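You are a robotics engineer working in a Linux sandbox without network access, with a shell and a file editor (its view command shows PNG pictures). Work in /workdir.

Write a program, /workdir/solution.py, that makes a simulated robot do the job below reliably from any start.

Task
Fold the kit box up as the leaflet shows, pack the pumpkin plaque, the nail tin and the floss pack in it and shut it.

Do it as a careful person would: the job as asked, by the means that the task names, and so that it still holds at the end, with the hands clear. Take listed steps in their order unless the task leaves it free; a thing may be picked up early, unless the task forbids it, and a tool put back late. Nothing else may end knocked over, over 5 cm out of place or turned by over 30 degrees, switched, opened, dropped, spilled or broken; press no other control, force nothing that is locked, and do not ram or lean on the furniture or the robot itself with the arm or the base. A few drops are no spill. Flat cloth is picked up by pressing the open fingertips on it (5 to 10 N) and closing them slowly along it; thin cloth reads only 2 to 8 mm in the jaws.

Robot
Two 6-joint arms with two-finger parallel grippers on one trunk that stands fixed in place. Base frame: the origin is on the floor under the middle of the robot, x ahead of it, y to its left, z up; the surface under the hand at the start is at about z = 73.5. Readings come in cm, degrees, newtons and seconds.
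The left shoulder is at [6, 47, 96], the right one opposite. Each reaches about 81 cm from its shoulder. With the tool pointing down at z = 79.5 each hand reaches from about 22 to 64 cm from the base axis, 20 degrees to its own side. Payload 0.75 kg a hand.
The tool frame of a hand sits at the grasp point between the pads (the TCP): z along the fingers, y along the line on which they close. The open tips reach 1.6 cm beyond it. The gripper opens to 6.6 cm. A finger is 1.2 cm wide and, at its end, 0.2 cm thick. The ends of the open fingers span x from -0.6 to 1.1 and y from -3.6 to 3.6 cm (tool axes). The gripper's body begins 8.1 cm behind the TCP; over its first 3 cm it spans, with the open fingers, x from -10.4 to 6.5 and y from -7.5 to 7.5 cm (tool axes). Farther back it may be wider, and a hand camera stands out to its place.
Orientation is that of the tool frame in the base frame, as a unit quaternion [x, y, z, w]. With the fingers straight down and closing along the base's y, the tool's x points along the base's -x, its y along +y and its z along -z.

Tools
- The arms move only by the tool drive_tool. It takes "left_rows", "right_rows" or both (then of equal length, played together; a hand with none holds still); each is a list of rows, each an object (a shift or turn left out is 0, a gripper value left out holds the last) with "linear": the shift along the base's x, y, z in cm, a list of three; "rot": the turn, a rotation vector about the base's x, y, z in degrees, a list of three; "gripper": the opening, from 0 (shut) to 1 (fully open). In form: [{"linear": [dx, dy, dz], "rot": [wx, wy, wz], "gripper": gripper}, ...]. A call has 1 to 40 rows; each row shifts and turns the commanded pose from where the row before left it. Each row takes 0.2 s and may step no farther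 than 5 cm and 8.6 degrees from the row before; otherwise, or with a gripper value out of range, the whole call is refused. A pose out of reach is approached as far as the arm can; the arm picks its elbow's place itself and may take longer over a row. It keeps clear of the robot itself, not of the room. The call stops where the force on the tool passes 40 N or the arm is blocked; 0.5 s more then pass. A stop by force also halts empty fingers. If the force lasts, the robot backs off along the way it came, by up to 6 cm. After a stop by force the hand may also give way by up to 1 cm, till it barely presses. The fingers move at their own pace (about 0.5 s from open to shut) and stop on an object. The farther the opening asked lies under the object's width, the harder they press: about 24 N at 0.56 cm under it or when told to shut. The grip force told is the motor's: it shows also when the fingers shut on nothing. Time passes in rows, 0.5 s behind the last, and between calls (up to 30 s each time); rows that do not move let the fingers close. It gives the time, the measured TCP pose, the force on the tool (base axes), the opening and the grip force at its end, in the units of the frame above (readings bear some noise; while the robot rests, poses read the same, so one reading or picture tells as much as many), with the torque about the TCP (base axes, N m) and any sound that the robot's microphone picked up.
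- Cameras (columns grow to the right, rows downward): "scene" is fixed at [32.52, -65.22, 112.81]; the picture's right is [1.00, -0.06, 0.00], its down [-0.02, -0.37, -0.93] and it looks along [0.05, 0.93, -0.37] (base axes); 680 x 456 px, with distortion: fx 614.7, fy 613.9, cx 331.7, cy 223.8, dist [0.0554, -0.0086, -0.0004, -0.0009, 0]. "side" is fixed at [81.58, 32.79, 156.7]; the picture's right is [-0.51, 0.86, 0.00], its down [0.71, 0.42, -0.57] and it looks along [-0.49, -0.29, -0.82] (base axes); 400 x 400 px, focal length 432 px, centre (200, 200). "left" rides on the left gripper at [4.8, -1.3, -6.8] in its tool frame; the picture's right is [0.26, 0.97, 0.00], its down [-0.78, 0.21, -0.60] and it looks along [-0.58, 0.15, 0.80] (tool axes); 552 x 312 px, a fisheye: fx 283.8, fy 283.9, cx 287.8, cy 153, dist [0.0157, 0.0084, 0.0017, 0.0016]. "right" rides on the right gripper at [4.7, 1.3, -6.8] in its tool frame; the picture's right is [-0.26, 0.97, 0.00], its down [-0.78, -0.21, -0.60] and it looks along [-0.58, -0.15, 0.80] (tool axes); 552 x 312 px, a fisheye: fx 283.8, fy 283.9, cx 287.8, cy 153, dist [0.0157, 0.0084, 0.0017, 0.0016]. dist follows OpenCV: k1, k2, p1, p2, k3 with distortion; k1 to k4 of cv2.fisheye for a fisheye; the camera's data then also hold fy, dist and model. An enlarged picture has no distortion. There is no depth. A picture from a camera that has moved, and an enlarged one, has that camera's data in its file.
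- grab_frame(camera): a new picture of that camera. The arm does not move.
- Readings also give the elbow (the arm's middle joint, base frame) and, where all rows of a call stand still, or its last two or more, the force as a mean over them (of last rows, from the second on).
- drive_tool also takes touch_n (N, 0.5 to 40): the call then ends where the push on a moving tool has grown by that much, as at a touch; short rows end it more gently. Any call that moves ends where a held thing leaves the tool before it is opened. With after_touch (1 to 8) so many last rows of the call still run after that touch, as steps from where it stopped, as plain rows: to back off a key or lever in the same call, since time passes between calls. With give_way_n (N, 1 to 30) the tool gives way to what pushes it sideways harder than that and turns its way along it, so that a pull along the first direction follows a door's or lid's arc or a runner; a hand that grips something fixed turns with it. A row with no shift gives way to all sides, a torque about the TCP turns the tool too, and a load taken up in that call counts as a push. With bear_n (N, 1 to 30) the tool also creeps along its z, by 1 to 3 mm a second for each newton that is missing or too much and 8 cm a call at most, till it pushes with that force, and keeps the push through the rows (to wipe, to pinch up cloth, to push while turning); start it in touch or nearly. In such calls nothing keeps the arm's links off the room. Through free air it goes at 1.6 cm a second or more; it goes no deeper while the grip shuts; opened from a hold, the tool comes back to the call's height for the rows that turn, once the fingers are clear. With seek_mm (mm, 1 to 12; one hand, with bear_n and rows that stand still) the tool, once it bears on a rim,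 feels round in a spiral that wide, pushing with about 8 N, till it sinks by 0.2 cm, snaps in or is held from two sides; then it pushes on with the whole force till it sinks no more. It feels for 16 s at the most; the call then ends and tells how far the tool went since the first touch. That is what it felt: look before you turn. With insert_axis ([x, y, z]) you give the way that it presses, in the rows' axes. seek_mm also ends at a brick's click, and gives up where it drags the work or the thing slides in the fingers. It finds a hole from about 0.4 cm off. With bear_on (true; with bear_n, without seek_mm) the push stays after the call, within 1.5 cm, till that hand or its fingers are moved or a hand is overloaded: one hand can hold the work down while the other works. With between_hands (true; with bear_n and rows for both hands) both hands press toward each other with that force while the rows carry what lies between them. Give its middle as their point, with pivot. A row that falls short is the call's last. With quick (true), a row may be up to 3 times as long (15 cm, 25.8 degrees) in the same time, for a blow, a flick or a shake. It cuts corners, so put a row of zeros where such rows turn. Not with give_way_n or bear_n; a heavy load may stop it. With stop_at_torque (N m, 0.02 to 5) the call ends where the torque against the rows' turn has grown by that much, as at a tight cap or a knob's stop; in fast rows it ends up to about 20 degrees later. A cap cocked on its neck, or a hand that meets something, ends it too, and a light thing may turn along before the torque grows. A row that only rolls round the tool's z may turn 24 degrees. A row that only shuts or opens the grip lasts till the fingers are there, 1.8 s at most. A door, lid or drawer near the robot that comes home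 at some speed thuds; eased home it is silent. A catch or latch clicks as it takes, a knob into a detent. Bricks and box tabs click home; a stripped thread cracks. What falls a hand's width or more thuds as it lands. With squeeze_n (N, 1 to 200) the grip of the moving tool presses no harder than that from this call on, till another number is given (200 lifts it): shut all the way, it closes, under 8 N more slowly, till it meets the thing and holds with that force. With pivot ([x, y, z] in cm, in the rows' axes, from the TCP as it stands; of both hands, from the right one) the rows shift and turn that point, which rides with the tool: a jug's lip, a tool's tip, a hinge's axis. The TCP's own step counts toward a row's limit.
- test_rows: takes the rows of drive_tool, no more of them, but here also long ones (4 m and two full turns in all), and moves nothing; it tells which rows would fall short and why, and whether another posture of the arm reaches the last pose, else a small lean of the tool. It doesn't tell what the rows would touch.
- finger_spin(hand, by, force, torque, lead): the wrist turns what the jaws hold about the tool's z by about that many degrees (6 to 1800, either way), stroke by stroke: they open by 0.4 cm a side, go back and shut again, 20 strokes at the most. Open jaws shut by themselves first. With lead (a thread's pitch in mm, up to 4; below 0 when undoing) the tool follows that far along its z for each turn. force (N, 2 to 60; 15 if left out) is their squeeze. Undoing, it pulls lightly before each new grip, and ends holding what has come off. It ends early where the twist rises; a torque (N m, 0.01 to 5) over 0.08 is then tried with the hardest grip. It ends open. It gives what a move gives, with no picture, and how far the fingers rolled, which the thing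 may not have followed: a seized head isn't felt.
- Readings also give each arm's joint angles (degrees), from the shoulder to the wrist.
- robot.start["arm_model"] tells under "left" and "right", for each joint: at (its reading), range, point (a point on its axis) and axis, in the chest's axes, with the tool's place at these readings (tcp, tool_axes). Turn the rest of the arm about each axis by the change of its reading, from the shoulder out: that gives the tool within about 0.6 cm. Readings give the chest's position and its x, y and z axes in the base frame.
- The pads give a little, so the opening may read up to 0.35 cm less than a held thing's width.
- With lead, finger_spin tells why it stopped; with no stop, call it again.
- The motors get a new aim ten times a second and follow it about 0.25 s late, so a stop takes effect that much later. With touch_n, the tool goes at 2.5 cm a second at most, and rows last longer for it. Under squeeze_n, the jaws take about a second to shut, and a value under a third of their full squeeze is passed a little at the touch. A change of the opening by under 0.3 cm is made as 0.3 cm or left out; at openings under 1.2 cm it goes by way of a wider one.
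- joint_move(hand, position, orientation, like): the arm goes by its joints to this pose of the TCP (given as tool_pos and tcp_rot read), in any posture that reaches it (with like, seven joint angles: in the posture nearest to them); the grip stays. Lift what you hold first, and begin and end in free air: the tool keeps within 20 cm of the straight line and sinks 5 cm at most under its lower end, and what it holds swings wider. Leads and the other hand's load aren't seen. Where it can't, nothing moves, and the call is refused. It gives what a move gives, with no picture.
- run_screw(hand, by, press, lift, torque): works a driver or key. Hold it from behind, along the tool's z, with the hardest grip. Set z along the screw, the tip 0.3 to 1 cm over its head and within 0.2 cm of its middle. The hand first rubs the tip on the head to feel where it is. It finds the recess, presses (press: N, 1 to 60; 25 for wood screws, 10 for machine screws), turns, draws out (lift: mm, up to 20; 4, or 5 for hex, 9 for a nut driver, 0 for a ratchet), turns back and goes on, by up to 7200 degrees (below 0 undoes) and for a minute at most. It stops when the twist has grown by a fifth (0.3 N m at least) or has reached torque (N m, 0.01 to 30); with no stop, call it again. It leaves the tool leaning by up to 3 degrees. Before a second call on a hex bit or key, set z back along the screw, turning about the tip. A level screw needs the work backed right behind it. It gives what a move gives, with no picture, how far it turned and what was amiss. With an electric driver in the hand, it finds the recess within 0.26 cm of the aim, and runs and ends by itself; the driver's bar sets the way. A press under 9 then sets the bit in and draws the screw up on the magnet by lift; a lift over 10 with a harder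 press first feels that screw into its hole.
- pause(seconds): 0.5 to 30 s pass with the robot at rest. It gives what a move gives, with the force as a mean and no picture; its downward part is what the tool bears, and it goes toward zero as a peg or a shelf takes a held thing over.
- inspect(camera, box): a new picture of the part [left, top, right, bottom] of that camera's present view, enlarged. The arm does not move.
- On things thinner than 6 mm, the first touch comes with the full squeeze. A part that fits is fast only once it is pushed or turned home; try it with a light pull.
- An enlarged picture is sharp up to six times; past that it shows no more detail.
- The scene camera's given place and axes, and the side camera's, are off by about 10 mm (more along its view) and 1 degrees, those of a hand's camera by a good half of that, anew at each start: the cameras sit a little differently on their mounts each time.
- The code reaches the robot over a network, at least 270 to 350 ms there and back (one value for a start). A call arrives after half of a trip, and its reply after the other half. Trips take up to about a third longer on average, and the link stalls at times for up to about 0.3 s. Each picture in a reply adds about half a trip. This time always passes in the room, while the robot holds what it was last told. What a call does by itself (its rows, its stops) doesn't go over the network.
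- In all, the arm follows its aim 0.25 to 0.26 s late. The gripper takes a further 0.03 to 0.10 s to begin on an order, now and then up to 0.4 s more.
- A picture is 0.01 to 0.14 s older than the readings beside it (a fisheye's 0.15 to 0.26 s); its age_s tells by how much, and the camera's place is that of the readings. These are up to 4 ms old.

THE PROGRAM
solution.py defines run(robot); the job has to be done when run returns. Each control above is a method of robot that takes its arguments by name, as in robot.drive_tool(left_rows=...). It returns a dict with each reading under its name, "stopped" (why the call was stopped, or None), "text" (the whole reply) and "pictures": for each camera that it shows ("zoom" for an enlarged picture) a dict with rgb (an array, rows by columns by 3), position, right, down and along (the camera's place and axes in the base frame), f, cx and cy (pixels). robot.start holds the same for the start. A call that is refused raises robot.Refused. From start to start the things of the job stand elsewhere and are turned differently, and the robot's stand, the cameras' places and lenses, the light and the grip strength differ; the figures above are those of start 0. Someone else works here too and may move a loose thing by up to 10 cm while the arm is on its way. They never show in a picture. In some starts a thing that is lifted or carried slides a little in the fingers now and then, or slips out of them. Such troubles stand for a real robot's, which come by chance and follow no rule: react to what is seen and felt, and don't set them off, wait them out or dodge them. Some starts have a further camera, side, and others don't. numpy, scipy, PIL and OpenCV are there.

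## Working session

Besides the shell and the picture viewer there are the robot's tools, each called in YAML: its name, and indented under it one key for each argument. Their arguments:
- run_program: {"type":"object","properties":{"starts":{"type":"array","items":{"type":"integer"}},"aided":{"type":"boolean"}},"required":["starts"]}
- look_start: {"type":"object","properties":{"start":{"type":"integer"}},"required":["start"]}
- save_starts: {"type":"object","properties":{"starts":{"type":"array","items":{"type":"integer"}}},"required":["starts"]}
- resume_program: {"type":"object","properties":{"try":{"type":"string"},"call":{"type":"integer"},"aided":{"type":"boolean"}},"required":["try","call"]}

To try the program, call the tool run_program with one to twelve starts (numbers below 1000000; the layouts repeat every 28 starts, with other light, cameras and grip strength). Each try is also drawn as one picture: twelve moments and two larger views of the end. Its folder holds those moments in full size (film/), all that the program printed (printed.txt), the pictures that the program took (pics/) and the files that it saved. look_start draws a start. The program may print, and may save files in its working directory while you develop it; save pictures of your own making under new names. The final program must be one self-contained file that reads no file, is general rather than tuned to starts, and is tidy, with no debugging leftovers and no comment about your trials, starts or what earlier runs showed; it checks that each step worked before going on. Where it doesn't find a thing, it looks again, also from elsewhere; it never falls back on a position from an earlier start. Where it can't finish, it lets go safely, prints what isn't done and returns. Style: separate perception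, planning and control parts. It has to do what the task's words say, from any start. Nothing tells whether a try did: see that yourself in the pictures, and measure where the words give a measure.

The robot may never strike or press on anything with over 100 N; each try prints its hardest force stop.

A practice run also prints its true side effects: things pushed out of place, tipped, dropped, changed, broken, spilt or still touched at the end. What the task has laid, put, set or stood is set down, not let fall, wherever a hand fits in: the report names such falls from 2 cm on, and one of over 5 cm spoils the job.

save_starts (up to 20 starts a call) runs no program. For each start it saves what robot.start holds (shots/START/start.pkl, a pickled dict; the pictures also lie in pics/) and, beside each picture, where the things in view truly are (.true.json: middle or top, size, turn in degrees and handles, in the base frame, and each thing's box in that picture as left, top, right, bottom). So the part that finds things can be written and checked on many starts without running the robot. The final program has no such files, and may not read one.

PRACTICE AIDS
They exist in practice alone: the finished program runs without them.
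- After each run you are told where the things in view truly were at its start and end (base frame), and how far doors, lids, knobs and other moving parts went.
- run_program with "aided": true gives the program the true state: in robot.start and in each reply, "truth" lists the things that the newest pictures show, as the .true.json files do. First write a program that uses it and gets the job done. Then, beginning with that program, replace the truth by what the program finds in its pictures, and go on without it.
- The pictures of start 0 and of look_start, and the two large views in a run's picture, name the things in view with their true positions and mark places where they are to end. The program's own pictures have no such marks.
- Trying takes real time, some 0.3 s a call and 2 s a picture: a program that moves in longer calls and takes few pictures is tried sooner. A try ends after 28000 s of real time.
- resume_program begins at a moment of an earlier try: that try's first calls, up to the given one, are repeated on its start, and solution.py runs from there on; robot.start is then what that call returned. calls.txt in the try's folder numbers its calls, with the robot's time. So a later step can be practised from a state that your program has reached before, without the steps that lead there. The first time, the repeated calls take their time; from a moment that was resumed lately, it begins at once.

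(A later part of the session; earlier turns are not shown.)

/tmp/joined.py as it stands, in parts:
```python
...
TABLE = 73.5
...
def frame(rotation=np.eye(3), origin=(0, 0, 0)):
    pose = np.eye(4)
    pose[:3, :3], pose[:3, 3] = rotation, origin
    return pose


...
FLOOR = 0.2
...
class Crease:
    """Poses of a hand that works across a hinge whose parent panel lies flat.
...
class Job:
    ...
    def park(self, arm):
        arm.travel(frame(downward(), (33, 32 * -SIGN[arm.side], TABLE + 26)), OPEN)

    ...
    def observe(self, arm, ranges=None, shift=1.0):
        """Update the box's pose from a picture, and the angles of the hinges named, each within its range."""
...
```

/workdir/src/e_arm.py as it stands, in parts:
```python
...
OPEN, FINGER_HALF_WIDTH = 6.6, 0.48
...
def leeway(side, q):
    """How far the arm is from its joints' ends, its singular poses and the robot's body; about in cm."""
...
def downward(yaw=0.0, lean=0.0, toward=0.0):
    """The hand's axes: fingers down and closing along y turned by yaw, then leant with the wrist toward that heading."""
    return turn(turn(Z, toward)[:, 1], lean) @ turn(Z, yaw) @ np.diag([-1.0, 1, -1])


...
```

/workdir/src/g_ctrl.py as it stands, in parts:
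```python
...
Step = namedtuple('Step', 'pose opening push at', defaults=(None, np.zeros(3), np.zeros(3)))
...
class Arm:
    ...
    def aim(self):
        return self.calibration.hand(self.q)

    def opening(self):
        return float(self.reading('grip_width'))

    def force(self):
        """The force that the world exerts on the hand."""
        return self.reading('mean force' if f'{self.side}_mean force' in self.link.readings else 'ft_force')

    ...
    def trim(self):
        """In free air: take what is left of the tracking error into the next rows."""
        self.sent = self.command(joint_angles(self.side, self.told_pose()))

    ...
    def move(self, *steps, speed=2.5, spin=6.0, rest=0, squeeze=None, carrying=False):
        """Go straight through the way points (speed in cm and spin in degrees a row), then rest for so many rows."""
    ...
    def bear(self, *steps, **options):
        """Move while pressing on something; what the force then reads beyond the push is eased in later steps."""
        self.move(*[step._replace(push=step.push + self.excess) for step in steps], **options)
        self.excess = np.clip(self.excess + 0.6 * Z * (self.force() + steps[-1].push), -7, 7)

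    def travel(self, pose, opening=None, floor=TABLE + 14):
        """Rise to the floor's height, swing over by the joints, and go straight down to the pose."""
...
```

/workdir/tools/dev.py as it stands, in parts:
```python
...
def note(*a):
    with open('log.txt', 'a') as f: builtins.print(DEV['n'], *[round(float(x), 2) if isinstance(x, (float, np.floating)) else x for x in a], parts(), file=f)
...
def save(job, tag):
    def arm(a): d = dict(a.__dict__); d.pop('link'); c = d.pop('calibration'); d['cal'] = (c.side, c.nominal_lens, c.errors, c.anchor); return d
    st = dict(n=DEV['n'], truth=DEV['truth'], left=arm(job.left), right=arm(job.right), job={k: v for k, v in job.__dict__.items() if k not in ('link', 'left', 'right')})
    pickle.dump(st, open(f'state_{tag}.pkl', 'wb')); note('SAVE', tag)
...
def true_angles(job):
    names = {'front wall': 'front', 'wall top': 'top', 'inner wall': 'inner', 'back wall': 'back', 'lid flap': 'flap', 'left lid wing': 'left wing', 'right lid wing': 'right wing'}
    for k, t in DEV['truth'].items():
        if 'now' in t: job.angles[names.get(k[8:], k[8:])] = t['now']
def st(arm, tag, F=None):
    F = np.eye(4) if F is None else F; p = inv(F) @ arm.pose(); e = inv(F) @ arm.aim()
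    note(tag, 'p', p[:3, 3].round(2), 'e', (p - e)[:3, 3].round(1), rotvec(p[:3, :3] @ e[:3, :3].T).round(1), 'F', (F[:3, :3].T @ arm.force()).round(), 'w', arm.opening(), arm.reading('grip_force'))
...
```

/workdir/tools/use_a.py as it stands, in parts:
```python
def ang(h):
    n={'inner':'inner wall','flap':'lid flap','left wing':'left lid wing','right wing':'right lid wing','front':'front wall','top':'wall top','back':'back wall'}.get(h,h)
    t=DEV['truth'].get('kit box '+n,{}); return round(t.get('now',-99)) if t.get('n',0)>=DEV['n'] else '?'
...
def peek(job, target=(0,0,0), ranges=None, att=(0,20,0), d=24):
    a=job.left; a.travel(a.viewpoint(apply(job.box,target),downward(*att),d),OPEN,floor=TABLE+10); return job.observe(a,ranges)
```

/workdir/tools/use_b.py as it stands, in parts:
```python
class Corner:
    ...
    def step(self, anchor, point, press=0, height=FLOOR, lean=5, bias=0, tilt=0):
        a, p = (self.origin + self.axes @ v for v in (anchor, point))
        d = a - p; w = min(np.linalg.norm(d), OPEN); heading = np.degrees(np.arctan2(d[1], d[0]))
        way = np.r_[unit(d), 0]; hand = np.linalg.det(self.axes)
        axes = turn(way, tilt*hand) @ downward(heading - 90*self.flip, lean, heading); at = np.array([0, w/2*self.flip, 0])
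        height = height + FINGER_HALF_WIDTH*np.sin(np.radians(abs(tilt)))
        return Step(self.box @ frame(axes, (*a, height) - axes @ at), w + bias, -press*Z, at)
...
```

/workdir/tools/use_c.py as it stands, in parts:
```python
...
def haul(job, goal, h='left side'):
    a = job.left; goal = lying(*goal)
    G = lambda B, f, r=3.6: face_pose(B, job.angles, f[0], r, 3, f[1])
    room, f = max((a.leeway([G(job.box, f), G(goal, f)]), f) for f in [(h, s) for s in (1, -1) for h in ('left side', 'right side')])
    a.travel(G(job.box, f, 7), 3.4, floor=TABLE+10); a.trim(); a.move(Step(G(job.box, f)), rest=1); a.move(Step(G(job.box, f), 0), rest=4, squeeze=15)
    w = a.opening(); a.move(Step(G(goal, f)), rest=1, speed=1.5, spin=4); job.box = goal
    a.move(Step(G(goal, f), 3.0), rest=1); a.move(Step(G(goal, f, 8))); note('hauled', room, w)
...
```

resume_program:
  try: "050_start16"
  call: 321
  aided: true

```text
start 16: the program ran to its end; ended at 804 s after 45 calls; force stops 0; side effects: none; picture: runs/051_start16/film.png
truly, at the start (base frame, cm): kit box middle [35.7, 11.0, 73.6], turned 5.0 degrees; pumpkin plaque middle [47.9, -13.1, 74.3], turned -20.0 degrees; kit box inside top [35.7, 11.2, 73.8], turned 5.0 degrees; nail tin middle [25.0, -16.9, 74.3], turned -88.0 degrees; floss pack middle [33.8, -16.2, 74.3], turned 161.0 degrees; kit box left side middle [25.4, 10.2, 73.6], turned to -0.0 degrees (shut 90.0, open 0.0); kit box front wall middle [36.5, 0.7, 73.6], turned to -0.0 degrees (shut 90.0, open 0.0); kit box back wall middle [34.8, 21.3, 73.6], turned to -0.0 degrees (shut 90.0, open 0.0); string pin middle [30.8, -23.6, 75.9], turned -90.0 degrees; kit box right side middle [46.0, 11.9, 73.6], turned to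 -0.0 degrees (shut 90.0, open 0.0); string pin middle [26.8, -23.6, 75.9], turned -90.0 degrees; kit box left front ear middle [26.3, -0.1, 73.6], turned to -0.0 degrees (shut 90.0, open 0.0); string pin middle [34.8, -23.6, 75.9], turned -90.0 degrees; kit box wall top middle [36.8, -2.2, 73.6], turned to -0.0 degrees (shut 90.0, open 0.0); kit box left back ear middle [24.6, 20.4, 73.6], turned to 0.0 degrees (shut 90.0, open 0.0); string pin middle [38.8, -23.6, 75.9], turned -90.0 degrees
truly, at the end (base frame, cm): kit box middle [36.0, 22.0, 73.7], turned -4.0 degrees; pumpkin plaque middle [47.9, -13.1, 74.3], turned -20.0 degrees; kit box inside top [36.0, 22.2, 73.8], turned -4.0 degrees; nail tin middle [25.0, -16.9, 74.3], turned -88.0 degrees; floss pack middle [33.8, -16.2, 74.3], turned 161.0 degrees; kit box inner wall middle [35.0, 6.8, 75.8], turned to 51.7 degrees (shut 90.0, open 0.0); kit box right front ear middle [41.0, 13.5, 76.9], turned to 72.1 degrees (shut 90.0, open 0.0); kit box left front ear middle [29.7, 14.2, 77.0], turned to 71.7 degrees (shut 90.0, open 0.0); kit box wall top middle [35.1, 8.7, 73.7], turned to 1.1 degrees (shut 90.0, open 0.0); kit box front wall middle [35.3, 11.7, 73.7], turned to -0.0 degrees (shut 90.0, open 0.0); kit box right side middle [44.2, 21.5, 76.2], turned to 77.0 degrees (shut 90.0, open 0.0); kit box left side middle [27.6, 22.6, 76.2], turned to 72.5 degrees (shut 90.0, open 0.0); string pin middle [34.8, -28.4, 75.9], turned -90.0 degrees; string pin middle [30.8, -28.4, 75.9], turned -90.0 degrees; kit box right back ear middle [42.1, 29.9, 76.9], turned to 72.3 degrees (shut 90.0, open 0.0); string pin middle [38.8, -28.4, 75.9], turned -90.0 degrees
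truly, parts that move: kit box left side turns from 90 (shut) to 0 (open) degrees: -0 at the start, -0 to 83.7 on the way, 72.5 at the end; kit box front wall turns from 90 (shut) to 0 (open) degrees: -0 at the start, -0.1 to -0 on the way, -0 at the end; kit box back wall turns from 90 (shut) to 0 (open) degrees: -0 at the start, -0.1 to -0 on the way, -0 at the end; kit box right side turns from 90 (shut) to 0 (open) degrees: -0 at the start, -0 to 84.5 on the way, 77 at the end; kit box left front ear turns from 90 (shut) to 0 (open) degrees: -0 at the start, -0 to 72 on the way, 71.7 at the end; kit box wall top turns from 90 (shut) to 0 (open) degrees: -0 at the start, -0.4 to 13.8 on the way, 1.1 at the end; kit box left back ear turns from 90 (shut) to 0 (open) degrees: 0 at the start, 0 to 69.2 on the way, 68.8 at the end; kit box right front ear turns from 90 (shut) to 0 (open) degrees: 73.5 at the start, 72.1 to 73.5 on the way, 72.1 at the end
```

```bash
cd /workdir && Q='..e|.s' tools/lg
```

```text
== 051_start16
321 1 4.74 [36.1,19.7 -2]
323 seen [36.33 19.92 -2.78] {} 0.88 77 [36.1,19.7 -2]
341 inner scoop | 4+4 u0.9 w5.9 g11 N21 | 10+9 u0.9 w5.8 g11 N24 | 16+14 u0.9 w5.8 g12 N24 | 30+10 u0.9 w5.4 g9 N24 | 47+4 u0.8 w5.2 g10 N24 [0 0 -7] [36.1,20.1 -3 wt=4 iw=47]
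344 seen [36.21 21.03 -3.35] {} 0.92 83 [35.9,20.9 -3 iw=18]
344 SAVE lift0 [35.9,20.9 -3 iw=18]
352 inner hoist 1.31 | 34+2 u1.3 w5.7 g10 N18 | 45+7 u0.9 w5.1 g3 N18 | 65+0 u0.8 w4.5 g4 N22 [0 0 -5.32] [36.0,21.5 -4 iw=65]
355 seen [36.36 22.17 -4.7 ] {} 0.92 82 [36.0,22.0 -4 iw=29]
355 SAVE lift1 [36.0,22.0 -4 iw=29]
363 inner hoist 1.68 | 57+9 u1.8 w4.7 g1 N21 | 78+12 u1.8 w3.9 g0 N22 | 100+11 u1.8 w3.1 g0 N20 [0 0 -1.64] [36.0,21.9 -4 wt=11 iw=100]
366 seen [36.34 22.18 -4.44] {} 0.8 72 [36.0,22.0 -4 iw=52]
366 SAVE lift2 [36.0,22.0 -4 iw=52]
```

```bash
cd /workdir
cat > tools/use_d.py <<'EOF'
def pin(job, point, lean=30, N=25):
    a = job.left; p = np.r_[point, FLOOR+.1]
    G = lambda yaw, z=0: job.box @ frame(downward(yaw, lean, 90), p + z*Z)
    room, yaw = max((a.leeway([G(y)]), y) for y in (0, 180))
    a.travel(G(yaw, 1.5), 0.2, floor=TABLE+9); a.trim(); a.excess *= 0
    a.bear(Step(G(yaw)), Step(G(yaw), None, -N*.6*Z), speed=.6); a.bear(Step(G(yaw), None, -N*Z)); st(a, f'pin {room:.1f}', job.box)
def unpin(job):
    a = job.left; p = a.aim(); a.move(Step(p), Step(frame(origin=2*Z)@p), Step(frame(origin=9*Z+job.box[:3,1]*3)@p))
def heading2(d): return np.array([-np.cos(np.radians(d)), np.sin(np.radians(d))])
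def roll_step(c, x, front, top, inner, r, lean, w, squeeze=0):
    way = front+top+inner; I = 5.31*heading2(front) + .68*heading2(front+top); E = I + 4.98*heading2(way)
    flank = max(way, 116+lean); tip = E - (4.98-r)*heading2(flank) + np.interp(way, (150, 230), (.35, .15))*heading2(flank-90)
    if w is None: w = (tip[0]+.15)/np.cos(np.radians(lean))
    s = c.step(tip[0], lean, w, w-squeeze, height=tip[1]); return s._replace(pose=frame(origin=c.frame[:3,1]*x)@s.pose)
def front_log(): return f"|{ang('front')},{ang('top')},{ang('inner')} s{ang('left side')},{ang('right side')} e{ang('left front ear')},{ang('right front ear')}"
def roll_front(job, x=0):
    a = job.right; i0 = job.angles['inner']+job.angles.get('top',0)
    W = [(0,0,i0-12,3.4,-30,.2),(0,0,i0,3.4,-30,.2),(8,4,i0+9,3.4,-30,.2),(25,8,42,3.4,-30,.2),(45,10,44,3.4,-30,.2),(65,12,46,3.5,-28,.2),(82,14,48,3.6,-25,3),(90,25,55,3.7,-25,OPEN),(91,35,60,3.8,-25,OPEN),(91,45,65,3.8,-22,6)]
    V = [(91,55,70,3.8,-17,None),(91,65,75,3.8,-11,None),(91,75,80,3.8,-5,None),(90,85,85,3.8,0,None),(90,90,90,3.8,0,None)]
    room, f = max((a.leeway([roll_step(Crease(job.box,'front',f), x, *w).pose for w in W+V]), f) for f in (1,-1)); note('room', room, f)
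    c = Crease(job.box,'front',f); a.travel(frame(origin=9*Z-job.box[:3,1]*2)@roll_step(c,x,*W[0]).pose, OPEN); job.observe(a)
    c = Crease(job.box,'front',f); S = lambda w: roll_step(c, x, *w); first = S(W[1]); first = first._replace(pose=frame(origin=-job.box[:3,1]*1.2)@first.pose)
    a.move(first._replace(pose=frame(origin=4*Z)@first.pose), first, rest=1); a.trim(); log=[]
    for w in W[1:]:
        a.move(S(w), speed=.8, rest=1); log += [front_log(), (c.frame[:3,:3].T@a.force()).round()[::2]]
    note(*log); unpin(job); note(front_log()); log=[]
    for w in V:
        a.move(S(w), speed=.5, spin=3, rest=1); log += [front_log(), (c.frame[:3,:3].T@a.force()).round()[::2], a.opening()]
    a.move(S(V[-1])._replace(opening=0), rest=4); note(*log, front_log(), a.opening())
    a.move(S(V[-1])._replace(opening=0, push=-12*Z), rest=2); note(front_log(), a.opening())
    a.move(S(V[-1])._replace(opening=0)); a.move(S(V[-1])._replace(opening=2.5), rest=2); note(front_log())
    a.move(Step(frame(origin=9*Z)@a.aim()))
EOF
cat > tools/e.py <<'EOF'
def experiment(job):
    haul(job,(31.5,12.5,-10)); peek(job); true_angles(job); save(job,'near')
    pin(job,(1,0)); roll_front(job); true_angles(job); job.park(job.right); peek(job); save(job,'front')
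EOF
python3 tools/mk.py 051 lift1
```

```text
/workdir/runs/051_start16/state_lift1.pkl call 355
```

resume_program:
  try: "051_start16"
  call: 355
  aided: true

```text
start 16: the program ran to its end; ended at 860 s after 37 calls; force stops 0; side effects: none; picture: runs/052_start16/film.png
truly, at the start (base frame, cm): kit box middle [35.7, 11.0, 73.6], turned 5.0 degrees; pumpkin plaque middle [47.9, -13.1, 74.3], turned -20.0 degrees; kit box inside top [35.7, 11.2, 73.8], turned 5.0 degrees; nail tin middle [25.0, -16.9, 74.3], turned -88.0 degrees; floss pack middle [33.8, -16.2, 74.3], turned 161.0 degrees; kit box left side middle [25.4, 10.2, 73.6], turned to -0.0 degrees (shut 90.0, open 0.0); kit box front wall middle [36.5, 0.7, 73.6], turned to -0.0 degrees (shut 90.0, open 0.0); kit box back wall middle [34.8, 21.3, 73.6], turned to -0.0 degrees (shut 90.0, open 0.0); string pin middle [30.8, -23.6, 75.9], turned -90.0 degrees; kit box right side middle [46.0, 11.9, 73.6], turned to -0.0 degrees (shut 90.0, open 0.0); string pin middle [26.8, -23.6, 75.9], turned -90.0 degrees; kit box left front ear middle [26.3, -0.1, 73.6], turned to -0.0 degrees (shut 90.0, open 0.0); string pin middle [34.8, -23.6, 75.9], turned -90.0 degrees; kit box wall top middle [36.8, -2.2, 73.6], turned to -0.0 degrees (shut 90.0, open 0.0); kit box left back ear middle [24.6, 20.4, 73.6], turned to 0.0 degrees (shut 90.0, open 0.0); string pin middle [38.8, -23.6, 75.9], turned -90.0 degrees
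truly, at the end (base frame, cm): kit box middle [31.8, 13.6, 73.7], turned -9.0 degrees; pumpkin plaque middle [47.9, -13.1, 74.3], turned -20.0 degrees; kit box inside top [31.8, 13.8, 73.8], turned -9.0 degrees; nail tin middle [25.0, -16.9, 74.3], turned -88.0 degrees; floss pack middle [33.8, -16.2, 74.3], turned 161.0 degrees; kit box inner wall middle [30.0, 3.1, 81.1], turned to 46.7 degrees (shut 90.0, open 0.0); kit box wall top middle [30.0, 2.8, 78.2], turned to 1.3 degrees (shut 90.0, open 0.0); kit box left front ear middle [24.8, 6.6, 77.0], turned to 75.8 degrees (shut 90.0, open 0.0); kit box front wall middle [30.3, 4.5, 75.8], turned to 53.7 degrees (shut 90.0, open 0.0); kit box left side middle [23.4, 15.0, 76.2], turned to 72.7 degrees (shut 90.0, open 0.0); kit box right front ear middle [35.8, 5.0, 76.9], turned to 78.4 degrees (shut 90.0, open 0.0); kit box right side middle [39.9, 12.3, 76.3], turned to 77.3 degrees (shut 90.0, open 0.0); kit box left back ear middle [27.4, 22.9, 77.0], turned to 68.7 degrees (shut 90.0, open 0.0); kit box right back ear middle [38.5, 20.9, 76.9], turned to 72.3 degrees (shut 90.0, open 0.0); kit box back wall middle [33.4, 23.8, 73.6], turned to -0.0 degrees (shut 90.0, open 0.0); string pin middle [34.8, -28.4, 75.9], turned -90.0 degrees
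truly, parts that move: kit box left side turns from 90 (shut) to 0 (open) degrees: -0 at the start, -0 to 79.5 on the way, 72.7 at the end; kit box front wall turns from 90 (shut) to 0 (open) degrees: -0 at the start, -0.1 to 95.3 on the way, 53.7 at the end; kit box back wall turns from 90 (shut) to 0 (open) degrees: -0 at the start, -0 to 0.1 on the way, -0 at the end; kit box right side turns from 90 (shut) to 0 (open) degrees: -0 at the start, -0 to 79.8 on the way, 77.3 at the end; kit box left front ear turns from 90 (shut) to 0 (open) degrees: -0 at the start, -0 to 132.2 on the way, 75.8 at the end; kit box wall top turns from 90 (shut) to 0 (open) degrees: -0 at the start, -0.4 to 13.8 on the way, 1.3 at the end; kit box left back ear turns from 90 (shut) to 0 (open) degrees: 0 at the start, 0 to 69 on the way, 68.7 at the end; kit box right front ear turns from 90 (shut) to 0 (open) degrees: 73.2 at the start, 72.1 to 127.6 on the way, 78.4 at the end
```

```bash
cd /workdir && W=600 Q='.be' tools/lg
```

```text
== 052_start16
361 hauled 5.52 0.22 [31.5,12.5 -10 ls=72 rs=77 lfe=72 rfe=72 iw=29]
363 seen [31.69 12.74 -9.65] {} 0.91 247 [31.5,12.5 -10 ls=72 rs=77 lfe=72 rfe=72 iw=29]
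363 SAVE near [31.5,12.5 -10 ls=72 rs=77 lfe=72 rfe=72 iw=29]
366 pin 5.2 p [1.03 0.06 0.25] e [0 0.1 -0.1] [0.2 -0.3 -0.1] F [2 -1 21] w 0.02 0.0 [31.6,12.5 -10 ls=72 rs=77 lfe=72 rfe=72 iw=29]
366 room 1.19 1 [31.6,12.5 -10 ls=72 rs=77 lfe=72 rfe=72 iw=29]
368 seen [31.76 12.69 -9.33] {} 0.75 97 [31.6,12.5 -10 ls=72 rs=77 lfe=72 rfe=72 iw=29]
378 |0,0,29 s72,77 e72,72 [-2 1] |4,3,38 s72,77 e72,72 [-2 -2] |16,8,51 s72,77 e72,72 [-1 -4] |35,9,57 s72,77 e72,72 [-6 1] |57,10,56 s70,73 e76,77 [-6 1] |72,10,61 s68,72 e82,83 [-5 2] |64,14,81 s68,71 e85,82 [-8 19] |76,13,80 s69,71 e104,100 [-7 23] |82,12,80 s71,72 e113,110 [-6 24] [31.6,12.5 -9 ls=71 fw=82 rs=72 lfe=113 wt=12 rfe=110 iw=80]
379 |82,12,80 s71,73 e114,110 [31.6,12.5 -9 ls=71 fw=82 rs=73 lfe=114 wt=12 rfe=110 iw=80]
385 |91,12,79 s76,77 e128,124 [-4 20] 4.08 |93,11,79 s77,78 e129,125 [-2 21] 3.34 |93,11,79 s77,78 e129,125 [-2 23] 2.53 |93,12,78 s77,78 e130,125 [-3 24] 1.54 |92,12,79 s77,78 e128,123 [8 21] 0.94 |95,12,77 s79,79 e132,127 0.0 [31.6,12.7 -9 ls=79 fw=95 rs=79 lfe=132 wt=12 rfe=127 iw=77]
386 |95,13,77 s79,80 e132,128 0.0 [31.6,12.7 -9 ls=79 fw=95 rs=80 lfe=132 wt=13 rfe=128 iw=77]
388 |85,13,81 s76,78 e117,92 [31.6,12.7 -9 ls=76 fw=85 rs=78 lfe=117 wt=13 rfe=92 iw=81]
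392 seen [31.87 13.85 -9.38] {} 0.87 232 [31.8,13.6 -9 ls=73 fw=54 rs=77 lfe=76 rfe=78 iw=47]
392 SAVE front [31.8,13.6 -9 ls=73 fw=54 rs=77 lfe=76 rfe=78 iw=47]
```

```bash
cd /workdir && ls . src tools notes && wc -l src/*.py tools/*.py && cat src/a_geom.py src/b_model.py
```

```text
.:
notes
pics
runs
shots
solution.py
src
start0
tools

notes:

src:
a_geom.py
b_model.py
c_view.py
d_fit.py
e_arm.py
g_ctrl.py
h_crease.py
k_job.py

tools:
an1.py
an2.py
cam.py
dev.py
e.py
e0.py
e_old030.py
f1.py
f2.py
f3.py
f4.py
f5.py
f6.py
f7.py
f8.py
f9.py
lay.py
lg
lib.py
mk.py
mont.py
use_a.py
use_b.py
use_c.py
use_d.py
x0.py
x1.py
x2.py
   50 src/a_geom.py
   86 src/b_model.py
   53 src/c_view.py
  153 src/d_fit.py
  161 src/e_arm.py
  164 src/g_ctrl.py
   50 src/h_crease.py
   67 src/k_job.py
   17 tools/an1.py
   20 tools/an2.py
   25 tools/cam.py
   54 tools/dev.py
    3 tools/e.py
   49 tools/e0.py
   21 tools/e_old030.py
   38 tools/f1.py
   14 tools/f2.py
   26 tools/f3.py
   13 tools/f4.py
   67 tools/f5.py
   20 tools/f6.py
   15 tools/f7.py
   10 tools/f8.py
   19 tools/f9.py
   29 tools/lay.py
    6 tools/lib.py
    8 tools/mk.py
   10 tools/mont.py
   61 tools/use_a.py
   40 tools/use_b.py
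   23 tools/use_c.py
   32 tools/use_d.py
   78 tools/x0.py
   87 tools/x1.py
   99 tools/x2.py
 1668 total
import re
from collections import namedtuple

import cv2
import numpy as np
from scipy.ndimage import gaussian_filter1d
from scipy.spatial.transform import Rotation

# ---------------------------------------------------------------- geometry
X, Y, Z = np.eye(3)
TABLE = 73.5


def turn(axis, degrees):
    return cv2.Rodrigues(np.asarray(axis, float) * np.radians(degrees))[0]


def rotvec(matrix):
    return Rotation.from_matrix(matrix).as_rotvec(degrees=True)


def frame(rotation=np.eye(3), origin=(0, 0, 0)):
    pose = np.eye(4)
    pose[:3, :3], pose[:3, 3] = rotation, origin
    return pose


def twist(six):
    """The frame given by a shift (cm) and a rotation vector (degrees)."""
    return frame(turn(six[3:], 1.0), six[:3])


def untwist(pose):
    return np.r_[pose[:3, 3], rotvec(pose[:3, :3])]


def about(point, axis, degrees):
    rotation = turn(axis, degrees)
    return frame(rotation, point - rotation @ point)


def apply(pose, points):
    return np.asarray(points, float) @ pose[:3, :3].T + pose[:3, 3]


def unit(vectors):
    return vectors / (np.linalg.norm(vectors, axis=-1, keepdims=True) + 1e-12)


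inv = np.linalg.inv


# ---------------------------------------------------------------- the kit box
# Box frame: origin in the middle of the base, at half the card's thickness; y points to the lid.
HALF_CARD = 0.15


class Panel:
    """A stiff piece of the blank; hinge, outward direction and outline are given for the flat blank."""

    def __init__(self, parent, hinge, outward, outline):
        self.parent = parent
        self.hinge, self.outward = np.r_[hinge, 0.0], np.r_[outward, 0.0]
        self.axis = np.cross(self.outward, Z)
        corners = np.array(outline, float)
        if cv2.contourArea(corners.astype(np.float32), True) < 0:
            corners = corners[::-1]
        self.corners = corners
        self.depth = np.max((corners - hinge) @ outward)

    def holds(self, xy):
        a, b = self.corners, np.roll(self.corners, -1, 0)
        x, y = xy[:, :1], xy[:, 1:2]
        crossing = a[:, 0] + (y - a[:, 1]) * (b[:, 0] - a[:, 0]) / (b[:, 1] - a[:, 1] + 1e-12)
        return (((a[:, 1] > y) != (b[:, 1] > y)) & (x < crossing)).sum(1) % 2 == 1


def mirrored(half):
    return half + [(-x, y) for x, y in half[::-1]]


def make_panels():
    panels = {
        'base': Panel(None, (0, 0), (1, 0), mirrored([(7.65, -7.65), (7.65, 7.65)])),
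        'front': Panel('base', (0, -7.65), (0, -1), mirrored([(7.8, -7.65), (7.8, -12.96)])),
        'top': Panel('front', (0, -12.96), (0, -1), mirrored([(7.35, -12.96), (7.33, -13.64)])),
        'inner': Panel('top', (0, -13.64), (0, -1), mirrored(
            [(7.33, -13.64), (7.08, -18.62), (5.99, -18.62), (5.7, -18.9), (2.7, -18.9), (2.4, -18.62)])),
        'back': Panel('base', (0, 7.65), (0, 1), mirrored([(7.67, 7.65), (7.67, 12.95)])),
        'lid': Panel('back', (0, 12.95), (0, 1), mirrored([(7.28, 12.95), (7.28, 27.2)])),
        'flap': Panel('lid', (0, 27.2), (0, 1), mirrored([(6.72, 27.2), (5.6, 31.62)])),
    }
    side = [(7.65, -7.35), (12.97, -7.35), (12.97, 7.35), (7.65, 7.35)]
    ear = [(8.0, 7.35), (12.78, 7.35), (12.78, 11.2), (11.8, 13.21), (8.0, 13.21)]
    wing = [(7.28, 13.44), (8.12, 13.62), (8.96, 14.15), (9.93, 15.18), (10.88, 16.62), (11.73, 18.32),
            (11.73, 24.75), (7.28, 26.48)]
    for name, s in (('left', -1), ('right', 1)):
        panels[name + ' side'] = Panel('base', (7.65 * s, 0), (s, 0), np.multiply(side, (s, 1)))
        panels[name + ' wing'] = Panel('lid', (7.14 * s, 21.5), (s, 0), np.multiply(wing, (s, 1)))
        for end, t in (('front', -1), ('back', 1)):
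            panels[f'{name} {end} ear'] = Panel(name + ' side', (12.8 * s, 7.35 * t), (0, t), np.multiply(ear, (s, t)))
    return panels


PANELS = make_panels()
SLOTS = [Panel('base', (0, 0), (1, 0), np.multiply([(2.36, -7.23), (6.04, -7.23), (6.04, -6.77), (2.36, -6.77)], (s, 1)))
         for s in (-1, 1)]


def panel_frames(angles):
    """For each panel, the frame that takes its flat coordinates to the box frame."""
    frames = {}
    for name, panel in PANELS.items():
        frames[name] = np.eye(4) if panel.parent is None else (
            frames[panel.parent] @ about(panel.hinge, panel.axis, angles.get(name, 0.0)))
    return frames


def cut_edges(spacing=0.4):
    """Points along the card's cut edges: panel number, flat position, outward normal."""
    owners, points, normals = [], [], []
    outlines = list(enumerate(p.corners for p in PANELS.values())) + [(0, slot.corners[::-1]) for slot in SLOTS]
    for owner, corners in outlines:
        for a, b in zip(corners, np.roll(corners, -1, 0)):
            count = int(np.linalg.norm(b - a) / spacing)
            xy = a + np.outer((np.arange(count) + 0.5) / max(count, 1), b - a)
            normal = unit(np.array([b[1] - a[1], a[0] - b[0]]))
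            beyond = xy + 0.12 * normal
            free = ~np.any([p.holds(beyond) for p in PANELS.values()], 0) | np.any([s.holds(beyond) for s in SLOTS], 0)
            owners += [owner] * free.sum()
            points += [np.r_[p, 0] for p in xy[free]]
            normals += [np.r_[normal, 0]] * free.sum()
    return np.array(owners), np.array(points), np.array(normals)


EDGE_OWNER, EDGE_POINT, EDGE_NORMAL = cut_edges()
```

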